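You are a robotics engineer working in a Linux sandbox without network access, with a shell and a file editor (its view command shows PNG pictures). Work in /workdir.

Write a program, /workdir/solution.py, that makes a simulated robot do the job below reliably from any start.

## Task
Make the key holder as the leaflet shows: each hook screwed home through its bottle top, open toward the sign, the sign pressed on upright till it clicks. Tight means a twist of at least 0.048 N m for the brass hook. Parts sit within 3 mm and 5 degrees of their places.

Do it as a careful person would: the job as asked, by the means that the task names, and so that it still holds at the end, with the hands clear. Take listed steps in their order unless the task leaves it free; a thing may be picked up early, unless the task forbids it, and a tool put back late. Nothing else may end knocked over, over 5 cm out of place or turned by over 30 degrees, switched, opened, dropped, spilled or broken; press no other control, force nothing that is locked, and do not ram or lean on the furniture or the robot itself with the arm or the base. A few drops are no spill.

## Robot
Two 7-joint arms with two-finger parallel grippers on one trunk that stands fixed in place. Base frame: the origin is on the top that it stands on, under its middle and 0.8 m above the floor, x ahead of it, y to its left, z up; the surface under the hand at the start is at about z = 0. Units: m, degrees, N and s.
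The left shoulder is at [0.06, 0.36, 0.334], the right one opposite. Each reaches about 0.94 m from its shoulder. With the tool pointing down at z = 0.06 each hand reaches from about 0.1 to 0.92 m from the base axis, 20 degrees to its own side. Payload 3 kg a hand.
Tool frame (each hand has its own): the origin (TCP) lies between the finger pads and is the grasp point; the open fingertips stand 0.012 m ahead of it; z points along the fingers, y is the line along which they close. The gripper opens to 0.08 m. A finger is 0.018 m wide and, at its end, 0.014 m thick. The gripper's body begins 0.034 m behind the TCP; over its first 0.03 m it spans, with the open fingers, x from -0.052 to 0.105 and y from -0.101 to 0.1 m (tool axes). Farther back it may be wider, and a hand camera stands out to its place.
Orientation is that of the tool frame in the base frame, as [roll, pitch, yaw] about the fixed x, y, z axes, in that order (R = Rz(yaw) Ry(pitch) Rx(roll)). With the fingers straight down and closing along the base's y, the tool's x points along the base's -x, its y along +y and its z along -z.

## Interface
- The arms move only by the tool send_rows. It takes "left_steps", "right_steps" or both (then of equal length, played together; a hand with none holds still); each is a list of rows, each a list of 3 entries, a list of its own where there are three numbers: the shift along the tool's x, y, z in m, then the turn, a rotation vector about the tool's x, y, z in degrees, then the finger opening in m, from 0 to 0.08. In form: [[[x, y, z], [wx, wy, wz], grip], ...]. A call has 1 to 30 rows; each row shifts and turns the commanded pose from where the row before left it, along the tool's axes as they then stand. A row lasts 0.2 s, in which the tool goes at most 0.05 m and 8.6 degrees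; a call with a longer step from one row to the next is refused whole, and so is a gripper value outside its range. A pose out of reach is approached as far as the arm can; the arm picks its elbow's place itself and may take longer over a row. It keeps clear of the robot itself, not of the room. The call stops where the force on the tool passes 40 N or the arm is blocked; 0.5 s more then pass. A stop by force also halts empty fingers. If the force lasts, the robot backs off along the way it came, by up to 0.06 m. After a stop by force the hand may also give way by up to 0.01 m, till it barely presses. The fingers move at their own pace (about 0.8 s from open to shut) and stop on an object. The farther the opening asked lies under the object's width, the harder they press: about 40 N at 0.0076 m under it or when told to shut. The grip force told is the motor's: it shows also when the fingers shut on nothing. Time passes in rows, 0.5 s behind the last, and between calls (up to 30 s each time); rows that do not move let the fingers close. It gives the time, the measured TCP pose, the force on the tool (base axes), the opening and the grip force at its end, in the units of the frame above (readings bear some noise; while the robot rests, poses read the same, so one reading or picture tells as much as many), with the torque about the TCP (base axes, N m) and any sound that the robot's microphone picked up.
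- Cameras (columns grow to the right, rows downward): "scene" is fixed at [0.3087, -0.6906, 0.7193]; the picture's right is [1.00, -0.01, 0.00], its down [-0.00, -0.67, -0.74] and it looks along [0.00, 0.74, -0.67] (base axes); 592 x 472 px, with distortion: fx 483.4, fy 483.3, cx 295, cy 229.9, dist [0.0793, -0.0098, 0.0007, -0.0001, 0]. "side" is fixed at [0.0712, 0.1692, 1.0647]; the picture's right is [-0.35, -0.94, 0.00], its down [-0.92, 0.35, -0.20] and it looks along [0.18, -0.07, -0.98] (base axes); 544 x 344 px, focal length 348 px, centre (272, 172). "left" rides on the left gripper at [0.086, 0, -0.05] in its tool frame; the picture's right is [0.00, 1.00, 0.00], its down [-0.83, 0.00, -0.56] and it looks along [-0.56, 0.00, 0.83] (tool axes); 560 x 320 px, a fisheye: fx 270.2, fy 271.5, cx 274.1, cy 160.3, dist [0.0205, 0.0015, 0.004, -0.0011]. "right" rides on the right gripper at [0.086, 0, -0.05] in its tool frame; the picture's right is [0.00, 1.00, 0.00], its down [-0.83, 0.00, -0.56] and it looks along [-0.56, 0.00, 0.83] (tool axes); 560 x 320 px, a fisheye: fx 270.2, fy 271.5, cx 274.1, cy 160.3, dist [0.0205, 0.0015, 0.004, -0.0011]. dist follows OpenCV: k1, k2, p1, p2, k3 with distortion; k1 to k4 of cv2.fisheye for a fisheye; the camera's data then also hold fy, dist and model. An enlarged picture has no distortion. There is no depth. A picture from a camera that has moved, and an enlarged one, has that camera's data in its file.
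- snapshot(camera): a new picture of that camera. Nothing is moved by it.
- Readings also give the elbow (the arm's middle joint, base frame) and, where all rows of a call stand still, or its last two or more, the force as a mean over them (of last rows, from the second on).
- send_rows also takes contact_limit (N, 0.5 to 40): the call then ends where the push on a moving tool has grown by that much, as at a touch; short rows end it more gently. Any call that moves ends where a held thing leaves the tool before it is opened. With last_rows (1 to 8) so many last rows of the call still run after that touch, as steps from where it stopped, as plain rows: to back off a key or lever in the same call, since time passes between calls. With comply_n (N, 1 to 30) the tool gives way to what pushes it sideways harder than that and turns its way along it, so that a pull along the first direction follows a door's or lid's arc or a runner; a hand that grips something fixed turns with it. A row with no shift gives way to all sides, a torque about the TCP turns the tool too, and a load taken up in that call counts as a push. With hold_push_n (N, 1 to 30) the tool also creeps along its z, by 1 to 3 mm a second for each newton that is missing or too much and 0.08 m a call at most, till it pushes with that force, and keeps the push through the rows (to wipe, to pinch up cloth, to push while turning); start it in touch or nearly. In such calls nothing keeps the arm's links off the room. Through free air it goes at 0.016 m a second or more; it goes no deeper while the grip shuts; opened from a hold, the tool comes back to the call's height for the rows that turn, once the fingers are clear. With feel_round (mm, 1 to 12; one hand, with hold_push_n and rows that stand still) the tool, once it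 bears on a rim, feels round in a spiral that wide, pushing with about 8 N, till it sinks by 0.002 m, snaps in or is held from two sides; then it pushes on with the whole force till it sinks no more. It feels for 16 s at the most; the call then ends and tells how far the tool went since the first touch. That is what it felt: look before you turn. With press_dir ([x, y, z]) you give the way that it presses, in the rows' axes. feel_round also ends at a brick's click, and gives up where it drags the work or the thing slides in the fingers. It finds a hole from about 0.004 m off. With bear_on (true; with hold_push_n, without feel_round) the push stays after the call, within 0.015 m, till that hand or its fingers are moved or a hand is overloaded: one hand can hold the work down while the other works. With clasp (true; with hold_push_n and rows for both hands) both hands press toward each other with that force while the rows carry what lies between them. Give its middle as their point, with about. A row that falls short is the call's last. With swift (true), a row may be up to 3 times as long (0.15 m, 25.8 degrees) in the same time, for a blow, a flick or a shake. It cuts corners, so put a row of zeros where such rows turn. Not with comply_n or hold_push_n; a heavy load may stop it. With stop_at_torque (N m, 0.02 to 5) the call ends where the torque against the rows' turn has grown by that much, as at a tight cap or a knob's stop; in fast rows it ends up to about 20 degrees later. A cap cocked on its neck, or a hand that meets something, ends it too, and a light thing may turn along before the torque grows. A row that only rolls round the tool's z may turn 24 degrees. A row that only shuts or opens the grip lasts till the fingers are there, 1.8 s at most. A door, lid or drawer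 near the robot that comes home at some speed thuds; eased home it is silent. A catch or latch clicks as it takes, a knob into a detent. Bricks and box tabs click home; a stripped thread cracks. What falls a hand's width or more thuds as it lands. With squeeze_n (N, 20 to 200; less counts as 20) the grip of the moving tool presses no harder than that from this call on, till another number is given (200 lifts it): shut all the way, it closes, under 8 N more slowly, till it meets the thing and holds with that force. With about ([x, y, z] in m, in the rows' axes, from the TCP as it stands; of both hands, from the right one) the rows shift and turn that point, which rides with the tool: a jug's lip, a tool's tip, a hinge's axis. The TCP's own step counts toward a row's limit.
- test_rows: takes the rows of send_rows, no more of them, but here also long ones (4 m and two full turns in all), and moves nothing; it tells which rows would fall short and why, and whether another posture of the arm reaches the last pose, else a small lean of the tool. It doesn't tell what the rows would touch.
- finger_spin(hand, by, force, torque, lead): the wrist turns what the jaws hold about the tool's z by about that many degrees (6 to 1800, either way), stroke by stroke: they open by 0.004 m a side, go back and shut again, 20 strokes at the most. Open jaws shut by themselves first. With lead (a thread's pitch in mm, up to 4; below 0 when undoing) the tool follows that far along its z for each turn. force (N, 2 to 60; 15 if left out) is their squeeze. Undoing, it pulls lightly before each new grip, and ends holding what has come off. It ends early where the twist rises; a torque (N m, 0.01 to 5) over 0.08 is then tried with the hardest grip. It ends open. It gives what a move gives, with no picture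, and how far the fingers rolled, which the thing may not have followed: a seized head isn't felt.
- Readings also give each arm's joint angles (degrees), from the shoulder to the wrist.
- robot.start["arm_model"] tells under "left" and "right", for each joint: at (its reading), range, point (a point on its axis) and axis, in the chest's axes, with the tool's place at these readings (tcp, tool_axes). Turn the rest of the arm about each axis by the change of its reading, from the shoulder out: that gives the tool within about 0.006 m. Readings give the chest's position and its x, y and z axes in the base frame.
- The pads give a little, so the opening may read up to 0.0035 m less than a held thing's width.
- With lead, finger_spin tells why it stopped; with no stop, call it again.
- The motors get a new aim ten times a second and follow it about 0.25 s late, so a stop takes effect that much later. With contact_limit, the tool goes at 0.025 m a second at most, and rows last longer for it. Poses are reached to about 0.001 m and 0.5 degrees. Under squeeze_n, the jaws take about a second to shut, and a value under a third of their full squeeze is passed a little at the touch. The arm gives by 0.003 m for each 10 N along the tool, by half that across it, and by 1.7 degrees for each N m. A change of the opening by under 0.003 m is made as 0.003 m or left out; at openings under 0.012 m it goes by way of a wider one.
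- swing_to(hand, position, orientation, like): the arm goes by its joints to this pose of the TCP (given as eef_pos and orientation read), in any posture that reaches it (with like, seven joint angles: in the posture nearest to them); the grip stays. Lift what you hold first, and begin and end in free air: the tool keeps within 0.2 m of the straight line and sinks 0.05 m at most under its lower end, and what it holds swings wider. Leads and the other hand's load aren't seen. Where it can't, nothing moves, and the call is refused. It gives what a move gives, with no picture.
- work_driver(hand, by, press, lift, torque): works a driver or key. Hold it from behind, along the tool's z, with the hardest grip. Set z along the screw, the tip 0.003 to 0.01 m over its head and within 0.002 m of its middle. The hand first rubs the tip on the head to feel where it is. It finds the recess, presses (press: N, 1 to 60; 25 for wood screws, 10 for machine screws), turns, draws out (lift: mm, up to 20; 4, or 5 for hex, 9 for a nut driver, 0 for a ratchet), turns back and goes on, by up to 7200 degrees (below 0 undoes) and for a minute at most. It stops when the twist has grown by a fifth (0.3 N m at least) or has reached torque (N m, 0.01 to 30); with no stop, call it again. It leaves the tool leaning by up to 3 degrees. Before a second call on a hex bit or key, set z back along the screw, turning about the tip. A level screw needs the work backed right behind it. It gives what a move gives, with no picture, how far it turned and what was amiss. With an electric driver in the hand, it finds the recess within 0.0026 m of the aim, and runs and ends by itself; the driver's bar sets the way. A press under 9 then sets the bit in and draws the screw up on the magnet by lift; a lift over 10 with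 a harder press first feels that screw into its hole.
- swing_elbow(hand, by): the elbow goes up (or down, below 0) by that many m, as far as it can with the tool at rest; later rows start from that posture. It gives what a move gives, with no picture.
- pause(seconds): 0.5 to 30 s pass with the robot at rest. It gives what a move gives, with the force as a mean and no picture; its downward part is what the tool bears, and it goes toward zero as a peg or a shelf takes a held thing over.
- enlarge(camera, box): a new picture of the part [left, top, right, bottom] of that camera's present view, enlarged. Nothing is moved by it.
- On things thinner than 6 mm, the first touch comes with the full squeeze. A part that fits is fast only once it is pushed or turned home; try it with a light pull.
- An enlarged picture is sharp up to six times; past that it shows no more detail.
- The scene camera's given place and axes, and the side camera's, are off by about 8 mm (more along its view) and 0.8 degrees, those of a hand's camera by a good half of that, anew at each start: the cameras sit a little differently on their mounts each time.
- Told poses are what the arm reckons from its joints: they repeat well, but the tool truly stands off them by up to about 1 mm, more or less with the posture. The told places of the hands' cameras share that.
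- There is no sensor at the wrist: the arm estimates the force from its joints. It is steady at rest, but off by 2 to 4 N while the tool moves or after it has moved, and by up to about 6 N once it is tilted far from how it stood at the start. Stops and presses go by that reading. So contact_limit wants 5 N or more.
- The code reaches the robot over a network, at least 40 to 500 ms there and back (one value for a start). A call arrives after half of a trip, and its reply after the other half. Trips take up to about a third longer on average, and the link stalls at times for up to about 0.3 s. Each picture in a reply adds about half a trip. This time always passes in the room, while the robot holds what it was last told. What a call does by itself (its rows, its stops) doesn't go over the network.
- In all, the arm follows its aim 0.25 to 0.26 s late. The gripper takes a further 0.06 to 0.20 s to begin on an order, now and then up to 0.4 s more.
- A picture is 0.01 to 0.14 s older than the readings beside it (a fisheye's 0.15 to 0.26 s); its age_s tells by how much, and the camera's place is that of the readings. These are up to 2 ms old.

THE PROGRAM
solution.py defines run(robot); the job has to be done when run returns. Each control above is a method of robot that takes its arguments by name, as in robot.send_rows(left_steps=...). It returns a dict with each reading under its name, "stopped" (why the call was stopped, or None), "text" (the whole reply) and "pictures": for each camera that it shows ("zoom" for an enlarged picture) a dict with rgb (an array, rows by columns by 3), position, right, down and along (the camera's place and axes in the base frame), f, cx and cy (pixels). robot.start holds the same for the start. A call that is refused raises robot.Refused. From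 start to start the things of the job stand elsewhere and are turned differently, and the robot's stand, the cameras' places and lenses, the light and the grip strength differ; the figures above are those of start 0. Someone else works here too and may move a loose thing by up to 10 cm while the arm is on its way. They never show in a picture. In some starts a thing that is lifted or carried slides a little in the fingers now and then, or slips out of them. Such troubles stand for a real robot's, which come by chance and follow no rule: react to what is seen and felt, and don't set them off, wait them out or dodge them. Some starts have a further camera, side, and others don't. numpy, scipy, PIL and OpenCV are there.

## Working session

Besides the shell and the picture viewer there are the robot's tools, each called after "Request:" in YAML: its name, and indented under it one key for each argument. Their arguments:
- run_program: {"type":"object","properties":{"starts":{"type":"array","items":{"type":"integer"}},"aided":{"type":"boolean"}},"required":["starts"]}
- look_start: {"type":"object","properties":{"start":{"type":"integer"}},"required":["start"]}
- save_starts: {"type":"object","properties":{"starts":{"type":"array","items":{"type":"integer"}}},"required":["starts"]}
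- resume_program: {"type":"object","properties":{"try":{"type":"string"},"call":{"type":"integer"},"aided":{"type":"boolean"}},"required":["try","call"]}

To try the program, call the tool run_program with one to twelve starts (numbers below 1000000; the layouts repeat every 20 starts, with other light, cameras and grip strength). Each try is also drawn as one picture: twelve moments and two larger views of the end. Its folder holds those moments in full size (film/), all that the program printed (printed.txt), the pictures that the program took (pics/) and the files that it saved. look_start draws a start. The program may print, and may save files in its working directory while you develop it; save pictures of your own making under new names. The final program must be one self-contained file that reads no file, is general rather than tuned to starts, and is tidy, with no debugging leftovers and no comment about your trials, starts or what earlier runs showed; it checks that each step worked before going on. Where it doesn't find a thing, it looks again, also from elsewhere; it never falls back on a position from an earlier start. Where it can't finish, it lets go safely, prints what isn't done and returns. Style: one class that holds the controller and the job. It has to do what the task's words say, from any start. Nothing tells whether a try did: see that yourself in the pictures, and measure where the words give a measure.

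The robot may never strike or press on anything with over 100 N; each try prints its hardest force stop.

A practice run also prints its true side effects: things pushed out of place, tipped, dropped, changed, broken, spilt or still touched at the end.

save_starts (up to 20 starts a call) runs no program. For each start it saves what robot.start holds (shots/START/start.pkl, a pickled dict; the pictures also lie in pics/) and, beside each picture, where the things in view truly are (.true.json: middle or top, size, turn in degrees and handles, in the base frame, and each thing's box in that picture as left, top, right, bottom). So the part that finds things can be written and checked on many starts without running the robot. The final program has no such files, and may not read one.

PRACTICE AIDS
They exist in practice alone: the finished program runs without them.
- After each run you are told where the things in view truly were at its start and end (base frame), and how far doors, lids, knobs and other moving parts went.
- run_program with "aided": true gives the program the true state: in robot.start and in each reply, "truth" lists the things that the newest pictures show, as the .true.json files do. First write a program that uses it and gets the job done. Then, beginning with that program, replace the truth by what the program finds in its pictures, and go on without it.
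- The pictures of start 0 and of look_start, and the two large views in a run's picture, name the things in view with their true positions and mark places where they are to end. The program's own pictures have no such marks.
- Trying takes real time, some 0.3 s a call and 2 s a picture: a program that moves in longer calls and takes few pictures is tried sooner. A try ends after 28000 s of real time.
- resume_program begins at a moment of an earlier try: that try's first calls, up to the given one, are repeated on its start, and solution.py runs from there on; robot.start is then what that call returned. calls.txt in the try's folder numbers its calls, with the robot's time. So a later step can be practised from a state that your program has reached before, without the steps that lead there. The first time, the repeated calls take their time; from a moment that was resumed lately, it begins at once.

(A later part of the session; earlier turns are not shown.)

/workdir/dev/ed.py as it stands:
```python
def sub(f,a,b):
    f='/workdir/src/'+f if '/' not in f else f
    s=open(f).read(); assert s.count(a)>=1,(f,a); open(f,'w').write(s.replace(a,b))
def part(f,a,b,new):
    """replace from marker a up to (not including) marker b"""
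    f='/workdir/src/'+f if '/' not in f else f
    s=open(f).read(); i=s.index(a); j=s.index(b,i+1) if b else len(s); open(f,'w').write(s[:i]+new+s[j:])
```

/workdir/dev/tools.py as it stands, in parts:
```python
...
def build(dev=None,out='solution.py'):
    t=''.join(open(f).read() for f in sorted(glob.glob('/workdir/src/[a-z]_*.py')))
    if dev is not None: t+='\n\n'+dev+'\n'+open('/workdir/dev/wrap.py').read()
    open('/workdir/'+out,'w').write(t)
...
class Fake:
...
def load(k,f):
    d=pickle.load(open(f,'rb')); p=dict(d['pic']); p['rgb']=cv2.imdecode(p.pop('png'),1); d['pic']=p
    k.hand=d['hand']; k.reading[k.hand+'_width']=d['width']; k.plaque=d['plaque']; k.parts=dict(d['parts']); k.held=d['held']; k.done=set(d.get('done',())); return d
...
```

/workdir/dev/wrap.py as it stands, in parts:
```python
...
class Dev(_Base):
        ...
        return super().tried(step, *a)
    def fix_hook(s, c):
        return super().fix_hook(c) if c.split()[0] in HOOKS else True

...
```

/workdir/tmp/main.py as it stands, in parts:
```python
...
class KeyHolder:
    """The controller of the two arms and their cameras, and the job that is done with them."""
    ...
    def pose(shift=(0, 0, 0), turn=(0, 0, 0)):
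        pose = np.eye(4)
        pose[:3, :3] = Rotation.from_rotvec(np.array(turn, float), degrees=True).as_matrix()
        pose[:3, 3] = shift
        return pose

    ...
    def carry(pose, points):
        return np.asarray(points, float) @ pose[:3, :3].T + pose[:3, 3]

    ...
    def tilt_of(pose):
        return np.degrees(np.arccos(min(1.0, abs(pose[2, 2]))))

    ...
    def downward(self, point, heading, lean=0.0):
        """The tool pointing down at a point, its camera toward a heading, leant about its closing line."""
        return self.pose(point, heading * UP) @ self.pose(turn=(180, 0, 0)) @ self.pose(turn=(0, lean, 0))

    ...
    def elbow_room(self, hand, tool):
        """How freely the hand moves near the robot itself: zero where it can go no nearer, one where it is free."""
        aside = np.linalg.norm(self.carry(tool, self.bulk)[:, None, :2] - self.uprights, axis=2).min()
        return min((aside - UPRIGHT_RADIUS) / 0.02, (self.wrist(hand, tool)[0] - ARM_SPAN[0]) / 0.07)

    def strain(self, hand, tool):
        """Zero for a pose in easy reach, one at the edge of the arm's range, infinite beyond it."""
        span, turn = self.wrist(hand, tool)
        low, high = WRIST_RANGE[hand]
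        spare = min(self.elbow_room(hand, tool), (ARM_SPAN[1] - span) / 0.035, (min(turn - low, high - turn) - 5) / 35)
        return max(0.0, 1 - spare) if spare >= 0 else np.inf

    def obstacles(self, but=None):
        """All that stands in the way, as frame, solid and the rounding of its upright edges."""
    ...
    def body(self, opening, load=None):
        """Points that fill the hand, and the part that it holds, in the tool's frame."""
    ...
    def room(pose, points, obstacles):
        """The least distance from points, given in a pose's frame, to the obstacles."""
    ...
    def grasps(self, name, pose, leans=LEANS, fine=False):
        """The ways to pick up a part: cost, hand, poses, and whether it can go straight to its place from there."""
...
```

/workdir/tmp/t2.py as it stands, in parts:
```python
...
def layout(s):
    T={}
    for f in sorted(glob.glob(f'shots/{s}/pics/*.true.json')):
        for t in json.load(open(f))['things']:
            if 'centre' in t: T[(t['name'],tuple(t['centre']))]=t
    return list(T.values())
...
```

```bash
cd /workdir; grep -A32 -m1 "seat_top green" runs/035_start76/log.txt | cut -c1-330; echo; grep -A14 -m1 "seat_top green" runs/035_start91/log.txt | cut -c1-200; echo; grep -B9 -A8 "TROUBLE" runs/035_start68/log.txt | cut -c1-330; echo; grep -B12 -A12 "TROUBLE" runs/035_start72/log.txt | cut -c1-330
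```

```text
[205] == seat_top green call 106
[205]   refused 0 of 0 [] FAILED
[211]  #24 top green  [196.4 365.4  12.5] tilt 34.0 err [ 0.4  0.4 -0.5] ttilt 34 share 0.95 
[221]   refused 1 of 2 ['r [0.196 0.366 0.021] t40 [ 0.61 79.05]'] 
[226]  #26 top green  [196.5 364.6  11.8] tilt 33.9 err [ 0.5 -0.4 -1.2] ttilt 34 share 0.96 
[235]     l 7 C at [196.7 364.6  20.7] off [ 0.4 -0.2  0.8] F [1.3, 0.6, 1.6] w 0.039 Tz 0.08 hd 134.7 
[239]  picked green left tilt 40 lean 68 heading 135 w 0.0308
[239]  put down
[246]     l 8  at [208.9 353.3  47.5] off [-35.2  90.   -6.9] F [1.9, 1.2, -0.1] w 0.0308 Tz 0.03 hd 135.3 left hand out of reach, approached as far as the arm can: row 1 (row 1: joint 4 at its end (1 is at the shoulder); short by 0.006 m and 0.0 degrees)
[246] TROUBLE RuntimeError('a pose was out of reach')
[246] == -> False
[246] == seat_top green call 125
[246]  -- put_away
[246]  put down
[257]     l 10 C at [244.3 262.9  30.1] off [ 0.2 -0.5  4.6] F [1.9, 1.0, -0.2] w 0.0308 Tz 0.07 hd 134.9 STOP 10 (left
[273]  #28 top green  [243.8 260.6  14.4] tilt 0.2 err [-0.2  0.6 -0.6] ttilt 0 share 0.96 
[282]     r 7 C at [243.8 260.4  25.8] off [-0.  -0.2  0.1] F [-0.1, -1.7, -0.7] w 0.0394 Tz -0.03 hd -75.0 
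[285]  picked green right tilt 0 lean 0 heading -75 w 0.0289
[289]  #29 top green held [273.1 -66.   67.4] tilt 0.9 err [ 0.1  0.  -0.6] ttilt 0 share 0.98 slid [0.2 0.1 0.2]
[289]   seat [-0.8  0.9  0.4] share 0.95
[296]     r 9 C at [272.6 -63.9  40. ] off [0.6 0.3 0.5] F [-0.3, -1.4, -0.8] w 0.0289 Tz 0.1 hd -90.2 
[299]  #32 top green  [272.3 -64.6  28.5] tilt 0.1 err [-0.7  0.4 -0.5] ttilt 0 share 0.98 
[299] == -> True
[299] == seat_top blue call 151
[306]  #34 top blue  [260.6 316.3  14.4] tilt 0.1 err [-0.4  0.3 -0.6] ttilt 0 share 0.99 
[316]     r 7 C at [260.5 316.3  25.6] off [-0.1  0.  -0.1] F [0.1, -1.1, -1.2] w 0.0394 Tz 0.06 hd -59.8 
[319]  picked blue right tilt 0 lean 0 heading -60 w 0.0289
[324]  #35 top blue held [ 272.8 -140.3   65.1] tilt 1.4 err [-0.2  0.7 -0.9] ttilt 0 share 0.95 slid [-0.4  0.5  0.6]
[324]   seat [-0.7  0.9  0.5] share 0.96
[331]     r 9 C at [ 272.4 -139.7   39.4] off [ 0.2 -0.1  0.6] F [-0.5, -1.4, 0.4] w 0.0289 Tz 0.18 hd -89.5 STOP 9 (right
[335]  #38 top blue  [ 273.4 -140.2   28.5] tilt 0.2 err [-0.6 -0.2 -0.5] ttilt 0 share 1.00 
[335] == -> True
[335] == mount_sign sign call 172

[213] == seat_top green call 115
[213]   refused 0 of 0 [] FAILED
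[220]  #26 top green  [463.  275.2  15.1] tilt 0.9 err [ 1.  -0.8  0.1] ttilt 0 share 0.94 
[220]   refused 0 of 0 [] FAILED
[220]   refused 0 of 0 [] FAILED
[220]  slide free green
[258]     r 11 C at [468.5 284.2  35.2] off [0.2 1.1 3.3] F [-0.4, -1.1, 5.4] w 0.0 Tz 0.1 hd -150.1 
[259]   MOVED green [0.462 0.277 0.015] [0.45  0.281 0.015] 0
[267]  #28 top green  [450.7 279.7  15. ] tilt 0.6 err [ 1.7 -0.3 -0. ] ttilt 0 share 1.00 
[281]  #30 top green  [450.3 279.9  14.7] tilt 0.3 err [ 1.3 -0.1 -0.3] ttilt 0 share 0.97 
[291]     l 7 C at [450.6 280.   26. ] off [0.3 0.1 0. ] F [0.7, 0.6, 1.9] w 0.0381 Tz -0.11 hd 135.1 
[294]  picked green left tilt 0 lean 0 heading 135 w 0.0288
[298]  #31 top green held [ 274.7 -115.9   67.9] tilt 0.4 err [ 0.7 -1.9 -0.1] ttilt 0 share 0.94 slid [1.1 0.6 0.4]
[298]   seat [ 0.2 -1.6 -1. ] share 0.67
[304]     l 9 C at [ 273.8 -117.4   43.4] off [ 0.8 -0.6  6.1] F [-0.1, 1.4, 3.5] w 0.0288 Tz 0.13 hd 75.1 STOP 6 (left

[183]  #26 top yellow  [273.1 -90.8  28.9] tilt 0.5 err [-0.9 -0.8 -0.1] ttilt 0 share 0.89 
[183] == -> True
[183] == seat_top green call 117
[188]  #28 top green  [213.4 157.4  13.1] tilt 0.5 err [-1.6 -0.6 -1.9] ttilt 0 share 0.97 
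[196]     r 7 C at [213.2 157.8  24.5] off [-0.3  0.4  0.1] F [0.4, -0.6, 1.3] w 0.0377 Tz 0.09 hd -29.9 
[199]  picked green right tilt 0 lean 1 heading -30 w 0.0286
[203]  #29 top green held [ 271.  -165.8   66.7] tilt 0.5 err [-1.   0.2 -1.3] ttilt 0 share 0.98 slid [ 0.2 -0.3  0.6]
[203]   seat [ 0.8  0.4 -0.4] share 0.72
[205]     r 4  at [ 271.  -165.1   73.3] off [-1.4 -1.1 26. ] F [0.1, -2.4, 0.3] w 0.0286 Tz 0.11 hd -60.3 right hand out of reach, approached as far as the arm can: row 1 (row 1: the arm would meet the robot's body; short by 0.01 m and 0.0 degrees)
[205] TROUBLE RuntimeError('a pose was out of reach')
[205] == -> False
[205] == seat_top green call 132
[205]  -- put_away
[205]  put down
[214]     r 10 C at [322.1  60.5  43. ] off [-0.6  0.1  4.3] F [-0.7, -1.3, 0.4] w 0.0286 Tz 0.06 hd -59.9 STOP 10 (right
[229]  #32 top green  [323.2  58.7  31.9] tilt 0.1 err [ 0.2 -1.3 -1.1] ttilt 0 share 0.99 
[238]     l 7 C at [323.3  58.8  42.9] off [ 0.1  0.1 -0.3] F [1.5, -1.6, -1.6] w 0.038 Tz 0.15 hd 134.9 
[240]  picked green left tilt 0 lean 0 heading 135 w 0.0291

[187]     l 9 C at [273.2 -64.4  39.2] off [ 0.4 -0.3  0.9] F [-0.7, -2.0, 0.1] w 0.0288 Tz -0.09 hd 89.7 
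[189]  #28 top green  [272.9 -63.6  27.9] tilt 0.4 err [-0.1  0.4 -1.1] ttilt 0 share 0.98 
[189] == -> True
[189] == seat_top blue call 125
[196]   refused 10 of 64 ['r [0.239 0.329 0.025] t0 [  0.63 269.56]', 'r [0.239 0.329 0.025] t0 [  0.63 254.56]'] 
[205]  #30 top blue  [240.2 330.4  14.7] tilt 0.7 err [-0.8  0.4 -0.3] ttilt 0 share 0.96 
[211]  #32 top blue  [239.8 329.2  14.6] tilt 0.3 err [-1.2 -0.8 -0.4] ttilt 0 share 1.00 
[218]     r 7 C at [240.5 329.5  26.1] off [0.7 0.3 0.2] F [-0.1, 0.2, 1.9] w 0.0378 Tz 0.13 hd -15.1 
[220]  picked blue right tilt 0 lean 0 heading -15 w 0.0288
[225]  #33 top blue held [ 270.3 -139.7   67.1] tilt 0.8 err [-0.7 -0.7 -0.9] ttilt 0 share 1.00 slid [-0.7 -0.4  0.1]
[225]   seat [ 2.2 -0.2  0.5] share 0.90
[226]     r 4  at [ 270.8 -139.4   72.2] off [-3.3  0.7 22.4] F [0.4, 0.3, 0.3] w 0.0288 Tz 0.21 hd -45.6 stops so far: 1 STOP 1 (right hand): the arm was blocked (arm near the robot's body); the commanded pose is now the measured one
[226] TROUBLE RuntimeError("STOP 1 (right hand): the arm was blocked (arm near the robot's body); the commanded pose is now the measured one")
[226] == -> False
[226] == seat_top blue call 155
[226]  -- put_away
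[226]  put down
[237]     r 10 C at [320.9 -91.4  43.6] off [-0.6 -0.1  3.3] F [0.2, -0.6, 2.1] w 0.0288 Tz 0.22 hd -150.1 stops so far: 1 STOP 10 (right
[243]  #36 top blue  [320.3 -91.2  32.2] tilt 0.1 err [-0.7  0.8 -0.8] ttilt 0 share 0.99 
[251]     r 7 C at [320.5 -91.3  43.9] off [ 0.2 -0.1  0.4] F [-0.6, 0.7, 1.4] w 0.0384 Tz 0.04 hd -150.1 stops so far: 1
[254]  picked blue right tilt 0 lean 0 heading -150 w 0.0288
[256]  #37 top blue held [ 271.2 -140.4   67.3] tilt 0.7 err [-0.8  0.6 -0.7] ttilt 0 share 0.98 slid [-0.2  0.4 -0.1]
[256]   seat [1.4 1.  0.2] share 0.97
[262]     r 9 C at [ 273.2 -139.6   40. ] off [0.  0.2 0.4] F [0.4, -0.8, 1.5] w 0.0288 Tz 0.03 hd -150.1 stops so far: 1
[265]  #40 top blue  [ 271.8 -139.1   28.7] tilt 0.2 err [-1.2  0.9 -0.3] ttilt 0 share 1.00 
```

```bash
cd /workdir; python3 - <<'E'
import sys; sys.path.insert(0,'dev')
from ed import *
sub('/workdir/dev/wrap.py',"    def fix_hook(s, c):","""    def grasps(s, name, pose, *a, **k):
        return [] if globals().get('FORCE_SLIDE') and s.tilt_of(pose) > 8 else super().grasps(name, pose, *a, **k)
    def fix_hook(s, c):""")
E
python3 dev/tools.py "VERBOSE=0; HOOKS=[]; FORCE_SLIDE=1"
```

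```text
(no output)
```

Request:
run_program:
  starts: [76,72,10,19]
  aided: true

```text
start 76: the program ran to its end; ended at 640 s after 296 calls; force stops 2, the hardest at 40 N; side effects: none; picture: runs/036_start76/film.png
truly, at the start (base frame, m): drilled red top middle [0.434, 0.368, 0.012], turned -177.0 degrees; drilled orange top middle [0.187, 0.043, 0.015], turned 81.0 degrees; drilled yellow top middle [0.202, 0.1, 0.015], turned 160.0 degrees; drilled green top middle [0.196, 0.365, 0.013], turned -147.0 degrees; drilled blue top middle [0.261, 0.316, 0.015], turned 46.0 degrees; brass hook middle [0.425, 0.16, 0.061], turned -90.0 degrees; brass hook middle [0.425, 0.085, 0.061], turned -90.0 degrees; brass hook middle [0.425, 0.01, 0.061], turned -90.0 degrees; brass hook middle [0.425, -0.065, 0.061], turned -90.0 degrees; brass hook middle [0.425, -0.14, 0.061], turned -90.0 degrees; white sign middle [0.323, -0.292, 0.016], turned -151.0 degrees; key holder leaflet middle [0.688, 0.096, 0.133], turned -75.0 degrees; wooden hanger middle [0.668, 0.649, 0.006], turned -88.0 degrees; key holder board middle [0.33, 0.01, 0.017], turned -90.0 degrees; silver top board middle [0.36, 0.645, 0.024], turned -89.0 degrees; orange spray button middle [0.77, -0.47, 0.19], slid to -0.0 (shut 0.0, open 0.003)
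truly, at the end (base frame, m): drilled red top middle [0.271, 0.158, 0.029], turned -176.0 degrees; drilled orange top middle [0.272, 0.082, 0.029], turned 64.0 degrees; drilled yellow top middle [0.272, 0.007, 0.029], turned 144.0 degrees; drilled green top middle [0.273, -0.068, 0.029], turned -142.0 degrees; drilled blue top middle [0.273, -0.143, 0.029], turned 15.0 degrees; brass hook middle [0.424, 0.157, 0.061], turned -90.0 degrees; brass hook middle [0.424, 0.082, 0.061], turned -90.0 degrees; brass hook middle [0.424, 0.007, 0.061], turned -90.0 degrees; brass hook middle [0.425, -0.068, 0.061], turned -90.0 degrees; brass hook middle [0.425, -0.143, 0.061], turned -90.0 degrees; white sign middle [0.326, 0.007, 0.034], turned -90.0 degrees; bit holder middle [0.57, -0.551, 0.189], turned to 0.0 degrees (shut 0.0, open 360.0); direction switch middle [0.483, -0.509, 0.16], slid to 0.0 (shut 0.0, open 0.008); cordless screwdriver middle [0.488, -0.507, 0.13], turned -28.0 degrees; silver top board middle [0.36, 0.645, 0.024], turned -89.0 degrees; battery pack middle [0.487, -0.507, 0.03], turned -28.0 degrees
truly, parts that move: orange spray button slides from 0 (shut) to 3 (open) mm: -0 at the start, -0 to -0 on the way, -0 at the end; bit holder turns from 0 (shut) to 360 (open) degrees: 0 at the start, 0 to 0 on the way, 0 at the end; direction switch slides from 0 (shut) to 8 (open) mm: 0 at the start, 0 to 0 on the way, 0 at the end; screwdriver trigger slides from 0 (shut) to 8 (open) mm: -0 at the start, -0 to -0 on the way, -0 at the end
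[99]   MOVED red [0.434 0.368 0.012] [0.435 0.372 0.011] 21
[107]   MOVED red [0.434 0.373 0.01 ] [0.401 0.316 0.015] 1
[248]   MOVED green [0.196 0.365 0.013] [0.196 0.37  0.015] 2
[251]   MOVED green [0.196 0.37  0.015] [0.192 0.368 0.012] 27
[299]   MOVED green [0.192 0.371 0.014] [0.184 0.377 0.006] 0
[346] TROUBLE RuntimeError('a pose was out of reach')
The key holder is made.

start 72: the program ran to its end; ended at 1550 s after 817 calls; force stops 0; side effects: none; picture: runs/036_start72/film.png
truly, at the start (base frame, m): drilled red top middle [0.178, 0.154, 0.012], turned 173.0 degrees; drilled orange top middle [0.18, 0.317, 0.013], turned 6.0 degrees; drilled yellow top middle [0.424, 0.321, 0.015], turned 55.0 degrees; drilled green top middle [0.398, 0.243, 0.015], turned 60.0 degrees; drilled blue top middle [0.241, 0.33, 0.015], turned 132.0 degrees; brass hook middle [0.425, 0.16, 0.061], turned -90.0 degrees; brass hook middle [0.425, 0.085, 0.061], turned -90.0 degrees; brass hook middle [0.425, 0.01, 0.061], turned -90.0 degrees; brass hook middle [0.425, -0.065, 0.061], turned -90.0 degrees; brass hook middle [0.425, -0.14, 0.061], turned -90.0 degrees; white sign middle [0.3, -0.349, 0.013], turned -179.0 degrees; key holder leaflet middle [0.614, 0.116, 0.133], turned -90.0 degrees; key holder board middle [0.33, 0.01, 0.017], turned -90.0 degrees; teal plaque middle [0.295, 0.01, 0.022], turned -90.0 degrees
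truly, at the end (base frame, m): drilled red top middle [0.273, 0.159, 0.029], turned 163.0 degrees; drilled orange top middle [0.141, 0.315, 0.015], turned -58.0 degrees; drilled yellow top middle [0.273, 0.01, 0.029], turned -3.0 degrees; drilled green top middle [0.273, -0.065, 0.029], turned 14.0 degrees; drilled blue top middle [0.274, -0.14, 0.029], turned 117.0 degrees; brass hook middle [0.425, 0.16, 0.061], turned -90.0 degrees; brass hook middle [0.425, 0.085, 0.061], turned -90.0 degrees; brass hook middle [0.425, 0.01, 0.061], turned -90.0 degrees; brass hook middle [0.425, -0.065, 0.061], turned -90.0 degrees; brass hook middle [0.425, -0.14, 0.061], turned -90.0 degrees; white sign middle [0.3, -0.349, 0.013], turned -179.0 degrees; bit holder middle [0.57, -0.551, 0.189], turned to 0.0 degrees (shut 0.0, open 360.0); direction switch middle [0.483, -0.509, 0.16], slid to 0.0 (shut 0.0, open 0.008); cordless screwdriver middle [0.488, -0.507, 0.13], turned -28.0 degrees; silver top board middle [0.36, 0.645, 0.024], turned -89.0 degrees; battery pack middle [0.487, -0.507, 0.03], turned -28.0 degrees
truly, parts that move: bit holder turns from 0 (shut) to 360 (open) degrees: 0 at the start, 0 to 0 on the way, 0 at the end; direction switch slides from 0 (shut) to 8 (open) mm: 0 at the start, 0 to 0 on the way, 0 at the end; screwdriver trigger slides from 0 (shut) to 8 (open) mm: -0 at the start, -0 to -0 on the way, -0 at the end
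[76]   MOVED red [0.178 0.154 0.012] [0.173 0.154 0.014] 6
[78]   MOVED red [0.173 0.154 0.014] [0.166 0.159 0.006] 0
[131]   MOVED orange [0.18  0.317 0.013] [0.176 0.317 0.011] 25
[180]   MOVED orange [0.175 0.317 0.013] [0.141 0.315 0.015] 90
[235] TROUBLE RuntimeError("the orange top doesn't show clearly")
[336] TROUBLE RuntimeError("the orange top doesn't show clearly")
Not done: the orange top is not in place; the sign is not in place; the red hook is not in place; the orange hook is not in place; the yellow hook is not in place; the green hook is not in place; the blue hook is not in place.

start 10: the program ran to its end; ended at 1233 s after 1444 calls; force stops 1, the hardest at 42 N; side effects: none; picture: runs/036_start10/film.png
truly, at the start (base frame, m): drilled red top middle [0.341, 0.252, 0.015], turned -13.0 degrees; drilled orange top middle [0.178, 0.269, 0.012], turned -21.0 degrees; drilled yellow top middle [0.291, 0.347, 0.015], turned 123.0 degrees; drilled green top middle [0.207, 0.326, 0.015], turned 36.0 degrees; drilled blue top middle [0.48, 0.345, 0.013], turned -145.0 degrees; brass hook middle [0.425, 0.16, 0.061], turned -90.0 degrees; brass hook middle [0.425, 0.085, 0.061], turned -90.0 degrees; brass hook middle [0.425, 0.01, 0.061], turned -90.0 degrees; brass hook middle [0.425, -0.065, 0.061], turned -90.0 degrees; brass hook middle [0.425, -0.14, 0.061], turned -90.0 degrees; white sign middle [0.257, -0.33, 0.016], turned 22.0 degrees; key holder leaflet middle [0.691, 0.184, 0.133], turned -80.0 degrees; silver top board middle [0.36, 0.645, 0.024], turned -89.0 degrees; wooden hanger middle [0.668, 0.649, 0.006], turned -88.0 degrees; key holder board middle [0.33, 0.01, 0.017], turned -90.0 degrees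; orange spray button middle [0.77, -0.47, 0.19], slid to -0.0 (shut 0.0, open 0.003)
truly, at the end (base frame, m): drilled red top middle [0.273, 0.159, 0.029], turned -13.0 degrees; drilled orange top middle [0.146, 0.279, 0.006], turned -86.0 degrees; drilled yellow top middle [0.273, 0.009, 0.029], turned 107.0 degrees; drilled green top middle [0.272, -0.065, 0.029], turned 9.0 degrees; drilled blue top middle [0.272, -0.141, 0.029], turned 129.0 degrees; brass hook middle [0.425, 0.16, 0.061], turned -90.0 degrees; brass hook middle [0.425, 0.085, 0.061], turned -90.0 degrees; brass hook middle [0.425, 0.01, 0.061], turned -90.0 degrees; brass hook middle [0.425, -0.065, 0.061], turned -90.0 degrees; brass hook middle [0.425, -0.14, 0.061], turned -90.0 degrees; white sign middle [0.257, -0.33, 0.016], turned 22.0 degrees; bit holder middle [0.57, -0.551, 0.189], turned to 0.0 degrees (shut 0.0, open 360.0); direction switch middle [0.483, -0.509, 0.16], slid to 0.0 (shut 0.0, open 0.008); cordless screwdriver middle [0.488, -0.507, 0.13], turned -28.0 degrees; screwdriver trigger middle [0.498, -0.512, 0.14], slid to -0.0 (shut 0.0, open 0.008); silver top board middle [0.36, 0.645, 0.024], turned -89.0 degrees
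truly, parts that move: orange spray button slides from 0 (shut) to 3 (open) mm: -0 at the start, -0 to -0 on the way, -0 at the end; bit holder turns from 0 (shut) to 360 (open) degrees: 0 at the start, 0 to 0 on the way, 0 at the end; screwdriver trigger slides from 0 (shut) to 8 (open) mm: -0 at the start, -0 to -0 on the way, -0 at the end; direction switch slides from 0 (shut) to 8 (open) mm: 0 at the start, 0 to 0 on the way, 0 at the end
[112]   MOVED orange [0.178 0.269 0.012] [0.174 0.269 0.011] 23
[115]   MOVED orange [0.174 0.269 0.011] [0.152 0.277 0.006] 0
[190]   MOVED orange [0.152 0.277 0.006] [0.148 0.277 0.006] 0
[190] TROUBLE RuntimeError('STOP 13 (left hand): the force on the tool passed its limit at 42 N (the readings are from after the stop); the commanded pose is no
[252] TROUBLE RuntimeError('a pose was out of reach')
[319] TROUBLE RuntimeError('a pose was out of reach')
Not done: the orange top is not in place; the sign is not in place; the red hook is not in place; the orange hook is not in place; the yellow hook is not in place; the green hook is not in place; the blue hook is not in place.

start 19: the program ran to its end; ended at 444 s after 263 calls; force stops 0; side effects: none; picture: runs/036_start19/film.png
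truly, at the start (base frame, m): drilled red top middle [0.41, 0.415, 0.013], turned -41.0 degrees; drilled orange top middle [0.199, 0.183, 0.015], turned 46.0 degrees; drilled yellow top middle [0.201, 0.298, 0.015], turned -39.0 degrees; drilled green top middle [0.26, 0.415, 0.013], turned 8.0 degrees; drilled blue top middle [0.357, 0.418, 0.012], turned 87.0 degrees; brass hook middle [0.425, 0.21, 0.061], turned -90.0 degrees; brass hook middle [0.425, 0.135, 0.061], turned -90.0 degrees; brass hook middle [0.425, 0.06, 0.061], turned -90.0 degrees; brass hook middle [0.425, -0.015, 0.061], turned -90.0 degrees; brass hook middle [0.425, -0.09, 0.061], turned -90.0 degrees; white sign middle [0.253, -0.192, 0.016], turned 149.0 degrees; key holder leaflet middle [0.694, 0.189, 0.133], turned -88.0 degrees; key holder board middle [0.33, 0.06, 0.017], turned -90.0 degrees; silver top board middle [0.36, 0.695, 0.024], turned -89.0 degrees; teal plaque middle [0.295, 0.06, 0.022], turned -90.0 degrees; wooden hanger middle [0.668, 0.699, 0.006], turned -88.0 degrees
truly, at the end (base frame, m): drilled red top middle [0.272, 0.211, 0.029], turned -123.0 degrees; drilled orange top middle [0.272, 0.136, 0.029], turned 31.0 degrees; drilled yellow top middle [0.273, 0.061, 0.029], turned -53.0 degrees; drilled green top middle [0.273, -0.014, 0.029], turned -66.0 degrees; drilled blue top middle [0.273, -0.089, 0.029], turned 13.0 degrees; brass hook middle [0.425, 0.21, 0.061], turned -90.0 degrees; brass hook middle [0.425, 0.135, 0.061], turned -90.0 degrees; brass hook middle [0.425, 0.06, 0.061], turned -90.0 degrees; brass hook middle [0.425, -0.015, 0.061], turned -90.0 degrees; brass hook middle [0.425, -0.09, 0.061], turned -90.0 degrees; white sign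 middle [0.327, 0.061, 0.034], turned -90.0 degrees; bit holder middle [0.57, -0.501, 0.189], turned to 0.0 degrees (shut 0.0, open 360.0); direction switch middle [0.483, -0.459, 0.16], slid to 0.0 (shut 0.0, open 0.008); cordless screwdriver middle [0.488, -0.457, 0.13], turned -28.0 degrees; screwdriver trigger middle [0.498, -0.462, 0.14], slid to -0.0 (shut 0.0, open 0.008); sponge middle [0.475, -0.65, 0.016]
truly, parts that move: bit holder turns from 0 (shut) to 360 (open) degrees: 0 at the start, 0 to 0 on the way, 0 at the end; screwdriver trigger slides from 0 (shut) to 8 (open) mm: -0 at the start, -0 to -0 on the way, -0 at the end; direction switch slides from 0 (shut) to 8 (open) mm: 0 at the start, 0 to 0 on the way, 0 at the end
[87]   MOVED red [0.41  0.415 0.013] [0.41  0.427 0.006] 0
[272]   MOVED green [0.26  0.415 0.013] [0.259 0.42  0.015] 0
[275]   MOVED green [0.259 0.42  0.015] [0.259 0.422 0.011] 22
[302]   MOVED green [0.26  0.421 0.013] [0.325 0.468 0.006] 0
[361]   MOVED blue [0.357 0.418 0.012] [0.357 0.422 0.011] 21
[365]   MOVED blue [0.357 0.421 0.012] [0.377 0.404 0.015] 0
The key holder is made.
```

```bash
cd /workdir; grep -A45 -m1 "seat_top green" runs/036_start76/log.txt | cut -c1-230; echo;  grep -A16 -m1 "seat_top red" runs/036_start76/log.txt | cut -c1-230; echo; grep -A30 -m1 "seat_top orange" runs/036_start10/log.txt | cut -c1-230
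```

```text
[220] == seat_top green call 107
[220]   refused 0 of 0 [] FAILED
[225]  #26 top green  [196.4 365.5  12.9] tilt 33.9 err [ 0.4  0.5 -0.1] ttilt 34 share 0.92 
[225]   refused 0 of 0 [] FAILED
[225]   refused 0 of 0 [] FAILED
[225]  slide free green
[248]     r 16 C at [195.  349.2  36.1] off [0.3 1.2 3.2] F [0.1, 1.2, 3.3] w 0.0 Tz 0.55 hd -14.5 
[248]   MOVED green [0.196 0.365 0.013] [0.196 0.37  0.015] 2
[251]   MOVED green [0.196 0.37  0.015] [0.192 0.368 0.012] 27
[259]   noticed green [191.9 370.7  11.9] tilt 30.0 err [-0.1  2.7 -0.1] ttilt 27
[259]   refused 0 of 0 [] FAILED
[271]  #29 top green  [192.5 367.4  10.8] tilt 27.0 err [ 0.5 -0.6 -1.2] ttilt 27 share 0.96 
[271]   refused 0 of 0 [] FAILED
[271]   refused 0 of 0 [] FAILED
[271]  slide free green
[295]     r 14 C at [195.8 355.2  36.1] off [-0.   2.   3.2] F [0.5, -1.7, 0.9] w 0.0 Tz 0.3 hd -15.3 STOP 14 (right
[299]   MOVED green [0.192 0.371 0.014] [0.184 0.377 0.006] 0
[304]   noticed green [183.  379.4   5.9] tilt 0.0 err [-1.   2.4 -0.1] ttilt 0
[304]   refused 0 of 0 [] FAILED
[317]  #32 top green  [184.8 375.6   5.3] tilt 0.8 err [ 0.8 -1.4 -0.7] ttilt 0 share 0.97 
[317]   refused 0 of 0 [] FAILED
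[326]   refused 2 of 2 ['r [0.185 0.376 0.017] t22 [  0.65 260.11]', 'r [0.185 0.376 0.017] t22 [  0.65 264.88]'] FAILED
[326]  slide free green
[337]   refused 6 of 17 ['r [0.226 0.401 0.027] t30 [  0.7  278.89]', 'r [0.226 0.396 0.027] t30 [  0.7  279.02]'] 
[346]     r 4  at [185.2 381.4  58.2] off [ 2.2  0.3 19.3] F [1.1, -0.8, -1.6] w 0.0 Tz 0.23 hd -15.5 right hand out of reach, approached as far as the arm can: row 2 (row 2: the arm would meet the robot's body; short by 0.019 m a
[346] TROUBLE RuntimeError('a pose was out of reach')
[346] == -> False
[346] == seat_top green call 156
[348]   refused 0 of 0 [] FAILED
[359]  #34 top green  [184.8 375.7   5.2] tilt 0.7 err [ 0.8 -1.3 -0.8] ttilt 0 share 0.95 
[359]   refused 0 of 0 [] FAILED
[368]   refused 2 of 2 ['r [0.185 0.376 0.017] t22 [  0.65 260.11]', 'r [0.185 0.376 0.017] t22 [  0.65 264.88]'] FAILED
[368]  slide free green
[382]     r 5  at [186.1 377.5  74.6] off [ 3.   1.3 35.7] F [1.5, -1.3, -1.4] w 0.0 Tz 0.35 hd -15.1 right hand out of reach, approached as far as the arm can: row 1 (row 1: the arm would meet the robot's body; short by 0.006 m a
[382] TROUBLE RuntimeError('a pose was out of reach')
[382] == -> False
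[382] == seat_top green call 168
[384]   refused 0 of 0 [] FAILED
[396]  #36 top green  [184.6 375.6   5.6] tilt 0.5 err [ 0.6 -1.4 -0.4] ttilt 0 share 0.95 
[396]   refused 0 of 0 [] FAILED
[396]   refused 0 of 0 [] FAILED
[396]  slide free green
[409]   refused 3 of 17 ['l [0.23  0.398 0.027] t50 [  0.26 153.48]', 'l [0.241 0.387 0.027] t50 [  0.28 160.85]'] 
[424]     r 11 C at [192.3 374.5  27.1] off [-0.1  0.4  3.5] F [0.7, 0.8, 2.9] w 0.0 Tz 0.46 hd 150.2 
[426]     r 13 {'hold_push_n': 6} at [216.1 382.7  19.8] off [-24.6  -4.3  -3.8] F [1.3, 0.8, -0.2] w 0.0 Tz 0.32 hd 149.7 stops so far: 1, the hardest at 40 N STOP 9 (right hand): the force on the tool passed its limit at 40 N (t
[426]   MOVED blue [0.262 0.316 0.015] [0.266 0.316 0.015] 0

[55] == seat_top red call 25
[55]   refused 0 of 0 [] FAILED
[63]  #4 top red  [434.3 367.2  11.7] tilt 27.3 err [ 0.3 -0.8 -0.3] ttilt 27 share 0.94 
[63]   refused 0 of 0 [] FAILED
[63]   refused 0 of 0 [] FAILED
[63]  slide free red
[99]     l 14 C at [434.4 356.2  34.2] off [0.3 3.8 4.2] F [0.1, -0.7, 2.5] w 0.0 Tz 0.09 hd 15.0 STOP 13 (left
[99]   MOVED red [0.434 0.368 0.012] [0.435 0.372 0.011] 21
[101]     l 4 C at [434.4 354.6  33.7] off [0.3 2.2 3.7] F [-0.5, 0.0, 4.9] w 0.0 Tz -0.01 hd 14.9 STOP 4 (left
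[102]     l 3 C at [434.  355.1  33.5] off [-0.1  2.7  3.5] F [-0.6, 0.4, 4.4] w 0.0 Tz 0.0 hd 14.9 STOP 3 (left
[107]   MOVED red [0.434 0.373 0.01 ] [0.401 0.316 0.015] 1
[113]   noticed red [398.7 315.6  14.9] tilt 0.0 err [-1.3 -0.4 -0.1] ttilt 0
[113]  #6 top red  [400.8 314.8  14.3] tilt 1.1 err [ 0.8 -1.2 -0.7] ttilt 0 share 1.00 
[128]  #8 top red  [400.3 316.6  15. ] tilt 0.2 err [0.3 0.6 0. ] ttilt 0 share 0.99 
[138]     r 7 C at [400.2 316.6  26. ] off [-0.1  0.  -0.3] F [0.8, -1.6, -0.8] w 0.0378 Tz -0.05 hd -120.0 
[142]  picked red right tilt 0 lean 0 heading -120 w 0.0289
[145]  #9 top red held [273.7 159.9  67.2] tilt 0.9 err [-0.3  0.9 -0.8] ttilt 0 share 1.00 slid [ 0.2  0.1 -0.4]

[79] == seat_top orange call 46
[79]   refused 0 of 0 [] FAILED
[87]  #10 top orange  [178.4 270.   12. ] tilt 28.1 err [ 0.4  1.  -0. ] ttilt 29 share 0.88 
[87]   refused 0 of 0 [] FAILED
[87]   refused 0 of 0 [] FAILED
[87]  slide free orange
[112]     r 15 C at [191.2 270.6  33.4] off [-0.6  0.6  0.5] F [-1.0, -0.2, 1.0] w 0.0 Tz -0.08 hd 0.2 
[112]   MOVED orange [0.178 0.269 0.012] [0.174 0.269 0.011] 23
[115]   MOVED orange [0.174 0.269 0.011] [0.152 0.277 0.006] 0
[122]   noticed orange [151.9 282.    5.7] tilt 0.0 err [-0.1  5.  -0.3] ttilt 0
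[122]   refused 2 of 2 ['r [0.152 0.282 0.017] t30 [  0.52 234.76]', 'r [0.152 0.282 0.017] t30 [  0.57 278.1 ]'] FAILED
[127]  #13 top orange  [153.2 277.4   7.1] tilt 0.7 err [1.2 0.4 1.1] ttilt 0 share 1.00 
[127]   refused 3 of 3 ['r [0.153 0.277 0.018] t30 [  0.59 290.52]', 'r [0.153 0.277 0.018] t30 [  0.57 278.26]'] FAILED
[158]   refused 45 of 45 ['r [0.153 0.277 0.018] t22 [  0.54 250.38]', 'l [0.153 0.277 0.018] t46 [  0.24 178.63]'] FAILED
[158]  slide free orange
[175]   refused 15 of 73 ['l [0.139 0.21  0.027] t50 [  0.25 207.69]', 'l [0.136 0.201 0.027] t50 [  0.3 174.6]'] 
[186]     l 11 C at [155.8 269.2  26.5] off [ 0.5 -0.2  2.9] F [1.4, -0.4, 4.6] w 0.0 Tz 0.48 hd 119.7 STOP 10 (left
[190]     l 18 {'hold_push_n': 6} at [141.1 236.4  19.4] off [ 3.4 34.8 -7.1] F [1.7, 0.0, 0.6] w 0.0 Tz 0.33 hd 119.9 stops so far: 1, the hardest at 42 N STOP 13 (left hand): the force on the tool passed its limit at 42 N (the r
[190]   MOVED orange [0.152 0.277 0.006] [0.148 0.277 0.006] 0
[190] TROUBLE RuntimeError('STOP 13 (left hand): the force on the tool passed its limit at 42 N (the readings are from after the stop); the commanded pose is now the measured one')
[190] == -> False
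[190] == seat_top orange call 146
[197]   refused 3 of 3 ['r [0.153 0.277 0.018] t30 [  0.59 290.52]', 'r [0.153 0.277 0.018] t30 [  0.57 278.26]'] FAILED
[204]  #15 top orange  [148.9 277.3   5.3] tilt 4.1 err [ 0.9  0.3 -0.7] ttilt 0 share 0.94 
[209]   refused 3 of 3 ['r [0.149 0.278 0.017] t30 [  0.5  215.28]', 'r [0.149 0.277 0.017] t30 [  0.51 234.65]'] FAILED
[226]   refused 23 of 23 ['l [0.15  0.276 0.017] t54 [  0.25 160.61]', 'l [0.149 0.276 0.017] t52 [  0.25 168.36]'] FAILED
[226]  slide free orange
[246]   refused 22 of 60 ['l [0.149 0.198 0.027] t50 [  0.31 180.58]', 'l [0.156 0.206 0.027] t50 [  0.26 207.34]'] 
[252]     l 5  at [156.4 274.   45.7] off [ 0.1 -0.9  7.1] F [3.2, 0.1, 2.4] w 0.0 Tz 0.58 hd 135.0 left hand out of reach, approached as far as the arm can: row 3 (row 3: the arm would meet the robot's body; short by 0.007 m and 
[252] TROUBLE RuntimeError('a pose was out of reach')
[252] == -> False
```

```bash
cd /workdir; grep -A60 -m1 "seat_top red" runs/036_start72/log.txt | cut -c1-200; echo; grep -E "slide free|MOVED| C at.*w 0.0 " runs/036_start19/log.txt | cut -c1-200 | head -30
```

```text
[46] == seat_top red call 25
[46]   refused 0 of 0 [] FAILED
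[54]  #4 top red  [177.  153.6  12.1] tilt 28.3 err [-1.  -0.4  0.1] ttilt 29 share 0.81 
[54]   refused 0 of 0 [] FAILED
[54]   refused 0 of 0 [] FAILED
[54]  slide free red
[76]     r 15 C at [191.  154.2  33.6] off [-1.3  0.4  3.6] F [0.9, -0.9, 3.3] w 0.0 Tz 0.08 hd -0.2 STOP 15 (right
[76]   MOVED red [0.178 0.154 0.012] [0.173 0.154 0.014] 6
[78]   MOVED red [0.173 0.154 0.014] [0.166 0.159 0.006] 0
[85]   noticed red [162.4 159.4   6.1] tilt 0.0 err [-3.6  0.4  0.1] ttilt 0
[90]  #7 top red  [165.3 159.    6.3] tilt 0.1 err [-0.7  0.   0.3] ttilt 0 share 1.00 
[98]     r 7 C at [166.1 158.7  17.1] off [ 0.8 -0.3 -0.5] F [-1.0, -1.2, 2.0] w 0.0378 Tz 0.22 hd -179.8 
[100]  picked red right tilt 0 lean 0 heading 180 w 0.0288
[102]  #8 top red held [273.3 159.1  65.9] tilt 0.9 err [ 0.3  0.1 -0.1] ttilt 0 share 0.96 slid [ 0.8 -0.  -0.9]
[102]   seat [-0.1  0.6  0.4] share 0.97
[107]     r 9 C at [272.4 159.3  40.5] off [ 0.2 -0.6  0.3] F [-0.1, 0.2, 1.3] w 0.0288 Tz 0.08 hd -179.8 
[110]  #11 top red  [271.4 159.4  29.3] tilt 0.1 err [-0.6  0.4  0.3] ttilt 0 share 1.00 
[110] == -> True
[110] == seat_top orange call 60
[110]   refused 0 of 0 [] FAILED
[113]  #13 top orange  [178.9 316.5  12.8] tilt 32.7 err [-1.1 -0.5 -0.2] ttilt 33 share 0.78 
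[113]   refused 0 of 0 [] FAILED
[113]   refused 0 of 0 [] FAILED
[113]  slide free orange
[126]     r 5  at [178.  316.8  51.1] off [ 0.3 -0.1  3.2] F [0.5, -0.9, 1.8] w 0.0 Tz -0.05 hd -14.7 right hand out of reach, approached as far as the arm can: row 3 (row 3: the arm would meet the ro
[131]     r 16 C at [196.  316.7  35.5] off [ 1.4 -0.3  2.6] F [-0.6, 0.0, 1.2] w 0.0 Tz 0.0 hd -14.7 
[131]   MOVED orange [0.18  0.317 0.013] [0.176 0.317 0.011] 25
[142]   noticed orange [174.  318.4  12.1] tilt 30.0 err [-2.   1.4  1.1] ttilt 25
[142]   refused 0 of 0 [] FAILED
[152]  #16 top orange  [175.3 316.9  10.7] tilt 25.1 err [-0.7 -0.1 -0.3] ttilt 25 share 0.94 
[152]   refused 0 of 0 [] FAILED
[152]   refused 0 of 0 [] FAILED
[152]  slide free orange
[176]     r 14 C at [191.6 317.6  34.1] off [-0.6  0.4  1.2] F [-0.6, -0.4, 4.4] w 0.0 Tz 0.1 hd -14.8 
[180]   MOVED orange [0.175 0.317 0.013] [0.141 0.315 0.015] 90
[184]   noticed orange [129.9 320.2   6.1] tilt 0.0 err [-11.1   5.2  -8.9] ttilt 90
[184]   refused 0 of 0 [] FAILED
[195]  #19 top orange  NONE truth [0.141, 0.315, 0.015] share 0.15 
[195]  search orange
[203]   noticed orange [142.4 312.    6.1] tilt 0.0 err [ 1.4 -3.  -8.9] ttilt 90
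[203]   refused 0 of 0 [] FAILED
[210]  #22 top orange  NONE truth [0.141, 0.315, 0.015] share 0.10 
[210]  search orange
[214]   noticed orange [139.7 318.9   6.1] tilt 0.0 err [-1.3  3.9 -8.9] ttilt 90
[214]   refused 0 of 0 [] FAILED
[225]  #25 top orange  NONE truth [0.141, 0.315, 0.015] share 0.24 
[225]  search orange
[229]   noticed orange [138.1 316.2   6.1] tilt 0.0 err [-2.9  1.2 -8.9] ttilt 90
[229]   refused 0 of 0 [] FAILED
[235]  #28 top orange  NONE truth [0.141, 0.315, 0.015] share 0.21 
[235] TROUBLE RuntimeError("the orange top doesn't show clearly")
[235] == -> False
[235] == seat_top orange call 114
[235]  search orange
[239]   noticed orange [136.1 315.4   6.1] tilt 0.0 err [-4.9  0.4 -8.9] ttilt 90
[239]   refused 0 of 0 [] FAILED
[245]  #31 top orange  NONE truth [0.141, 0.315, 0.015] share 0.25 
[245]  search orange
[249]   noticed orange [136.  320.7   6.1] tilt 0.0 err [-5.   5.7 -8.9] ttilt 90
[249]   refused 0 of 0 [] FAILED
[255]  #34 top orange  NONE truth [0.141, 0.315, 0.015] share 0.14 

[53]  slide free red
[87]     l 16 C at [408.3 396.3  31.1] off [-1.6 -0.2  1.1] F [-0.8, 0.6, 1.2] w 0.0 Tz 0.0 hd 59.7 
[87]   MOVED red [0.41  0.415 0.013] [0.41  0.427 0.006] 0
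[248]  slide free green
[272]     l 16 C at [259.9 397.9  36. ] off [0.1 2.1 3. ] F [-1.1, 0.6, 2.7] w 0.0 Tz 0.15 hd -165.0 STOP 16 (left
[272]   MOVED green [0.26  0.415 0.013] [0.259 0.42  0.015] 0
[275]   MOVED green [0.259 0.42  0.015] [0.259 0.422 0.011] 22
[282]  slide free green
[293]     l 13 C at [259.  418.1  36.5] off [-0.2  8.2 12.5] F [-1.6, 1.5, 3.7] w 0.0 Tz 0.06 hd 179.7 STOP 5 (left
[294]     l 10 C at [259.3 417.   36.1] off [ 0.1  7.1 12.1] F [-2.9, 1.1, 6.3] w 0.0 Tz 0.07 hd 179.6 STOP 3 (left
[296]     l 10 C at [259.6 417.1  36. ] off [ 0.4  7.2 12. ] F [-1.4, 0.0, 6.1] w 0.0 Tz 0.07 hd 179.4 STOP 3 (left
[302]   MOVED green [0.26  0.421 0.013] [0.325 0.468 0.006] 0
[335]  slide free blue
[361]     l 14 C at [351.  406.1  36. ] off [-0.6  3.4  4.1] F [-0.7, 0.4, 4.1] w 0.0 Tz 0.01 hd -164.8 STOP 14 (left
[361]   MOVED blue [0.357 0.418 0.012] [0.357 0.422 0.011] 21
[362]     l 4 C at [351.1 404.4  35.5] off [-0.5  1.7  3.6] F [-1.4, -0.3, 5.0] w 0.0 Tz -0.08 hd -165.2 STOP 4 (left
[365]   MOVED blue [0.357 0.421 0.012] [0.377 0.404 0.015] 0
[432]     l 7 C at [326.8  60.   55. ] off [ 0.2 -0.2  5.7] F [-1.3, 0.1, 2.5] w 0.0 Tz 0.08 hd 179.7 STOP 6 (left
```

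```bash
cd /workdir; cat > tmp/t7.py <<'E'
import sys; sys.path.insert(0,'/workdir/tmp'); sys.path.insert(0,'/workdir/dev')
from t2 import *
k=m.KeyHolder(Fake(76)); d=load(k,'runs/035_start76/d026_top.pkl'); p=d['res']; k.parts['green']=p
print(np.round(p[:3,2],2), np.round(k.carry(p,(0,0,.006)),4), np.round(k.plaque[:3,3],4), k.shoulder)
obs=k.obstacles(but='green'); pts=k.body(m.GAP)
mid=k.carry(p,(0,0,.006)); axis=p[:3,2]
rows=[]
for heading in range(0,360,10):
  for lean in range(-40,61,5):
    for roll in (-20,-15,-10,-5,0,5,10,15,20):
        ahead=k.pose(turn=heading*m.UP)[:3,0]
        tool=k.pose(turn=roll*ahead)@k.downward((0,0,0),heading,lean)
        x,y,z=axis@tool[:3,:3]; skew=abs(np.degrees(np.arcsin(y))); slant=np.degrees(np.arctan2(x,-z))
        if skew>30: continue
        tool[:3,3]=mid-0.006*tool[:3,2]
        er=k.elbow_room('left',tool)
        if er<0: continue
        st={h:k.strain(h,tool) for h in m.SIDE}
        if min(st.values())==np.inf: continue
        # deepest: how far the fingertips can go past the top's middle along the tool
        best=None
        for depth in (9,7,5,3,1,-1):
            tool[:3,3]=mid+(depth*1e-3-0.012)*tool[:3,2]
            if k.room(tool,pts,obs)>0.0012: best=depth; break
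        if best is not None: rows.append((heading,lean,roll,round(skew),round(slant),best,round(st['left'],2),round(st['right'],2)))
print(len(rows))
for r in sorted(rows,key=lambda r:r[3]/4-r[5]+min(r[6],r[7])*3)[:45]: print(r)
E
python3 tmp/t7.py
```

```text
[-0.    0.56  0.83] [0.1965 0.3646 0.0118] [ 0.2952  0.0097 -0.0005] {'left': array([0.0601, 0.3601, 0.3338]), 'right': array([ 0.0601, -0.3599,  0.3338])}
3
(140, 35, 10, 16, 57, -1, np.float64(0.89), np.float64(0.73))
(150, 35, 10, 19, 52, -1, np.float64(0.83), np.float64(0.7))
(160, 35, 10, 22, 47, -1, np.float64(0.96), np.float64(0.96))
```

```bash
cd /workdir; cat > tmp/t8.py <<'E'
import sys; sys.path.insert(0,'/workdir/tmp'); sys.path.insert(0,'/workdir/dev')
from t2 import *
seen={}
for s in range(20):
    L=layout(s); y0=np.mean([t['centre'][1] for t in L if 'hook' in t['name']])
    for t in L:
        if any(w in t['name'] for w in ('drilled','hook','sign')): continue
        seen.setdefault(t['name'],set()).add((round(t['centre'][0],3),round(t['centre'][1]-y0,3),round(t['centre'][2],3),t.get('yaw'),tuple(t.get('size',()))))
for n,v in seen.items():
    v=sorted(v); print(n,len(v),v[:2] if 'leaflet' not in n else v)
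E
python3 tmp/t8.py
```

```text
key holder leaflet 20 [(0.614, np.float64(0.106), 0.133, -90.0, (0.42, 0.193, 0.265)), (0.64, np.float64(0.139), 0.133, -87.0, (0.42, 0.193, 0.265)), (0.643, np.float64(0.076), 0.133, -102.0, (0.42, 0.193, 0.265)), (0.648, np.float64(0.147), 0.133, -94.0, (0.42, 0.193, 0.265)), (0.651, np.float64(0.179), 0.133, -98.0, (0.42, 0.193, 0.265)), (0.655, np.float64(0.126), 0.133, -82.0, (0.42, 0.193, 0.265)), (0.655, np.float64(0.173), 0.133, -101.0, (0.42, 0.193, 0.265)), (0.661, np.float64(0.148), 0.133, -78.0, (0.42, 0.193, 0.265)), (0.671, np.float64(0.131), 0.133, -84.0, (0.42, 0.193, 0.265)), (0.688, np.float64(0.086), 0.133, -75.0, (0.42, 0.193, 0.265)), (0.688, np.float64(0.098), 0.133, -101.0, (0.42, 0.193, 0.265)), (0.688, np.float64(0.104), 0.133, -98.0, (0.42, 0.193, 0.265)), (0.688, np.float64(0.117), 0.133, -90.0, (0.42, 0.193, 0.265)), (0.691, np.float64(0.174), 0.133, -80.0, (0.42, 0.193, 0.265)), (0.694, np.float64(0.129), 0.133, -88.0, (0.42, 0.193, 0.265)), (0.694, np.float64(0.163), 0.133, -73.0, (0.42, 0.193, 0.265)), (0.705, np.float64(0.065), 0.133, -96.0, (0.42, 0.193, 0.265)), (0.709, np.float64(0.087), 0.133, -95.0, (0.42, 0.193, 0.265)), (0.71, np.float64(0.082), 0.133, -71.0, (0.42, 0.193, 0.265)), (0.71, np.float64(0.089), 0.133, -96.0, (0.42, 0.193, 0.265))]
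wooden hanger 1 [(0.668, np.float64(0.639), 0.006, -88.0, (0.447, 0.012, 0.153))]
silver top board 2 [(0.36, np.float64(0.635), 0.024, -89.0, (0.389, 0.321, 0.009)), (0.36, np.float64(0.635), 0.024, -88.0, (0.389, 0.321, 0.009))]
key holder board 1 [(0.33, np.float64(0.0), 0.017, -90.0, (0.7, 0.29, 0.033))]
teal plaque 1 [(0.295, np.float64(0.0), 0.022, -90.0, (0.38, 0.11, 0.026))]
cordless screwdriver 1 [(0.488, np.float64(-0.517), 0.13, -28.0, (0.146, 0.055, 0.172))]
direction switch 1 [(0.483, np.float64(-0.519), 0.16, None, ())]
screwdriver trigger 1 [(0.498, np.float64(-0.522), 0.14, None, ())]
orange spray button 1 [(0.77, np.float64(-0.48), 0.19, None, ())]
orange spray paint can 1 [(0.77, np.float64(-0.48), 0.09, -90.0, (0.066, 0.066, 0.18))]
bit holder 1 [(0.57, np.float64(-0.561), 0.189, None, ())]
```

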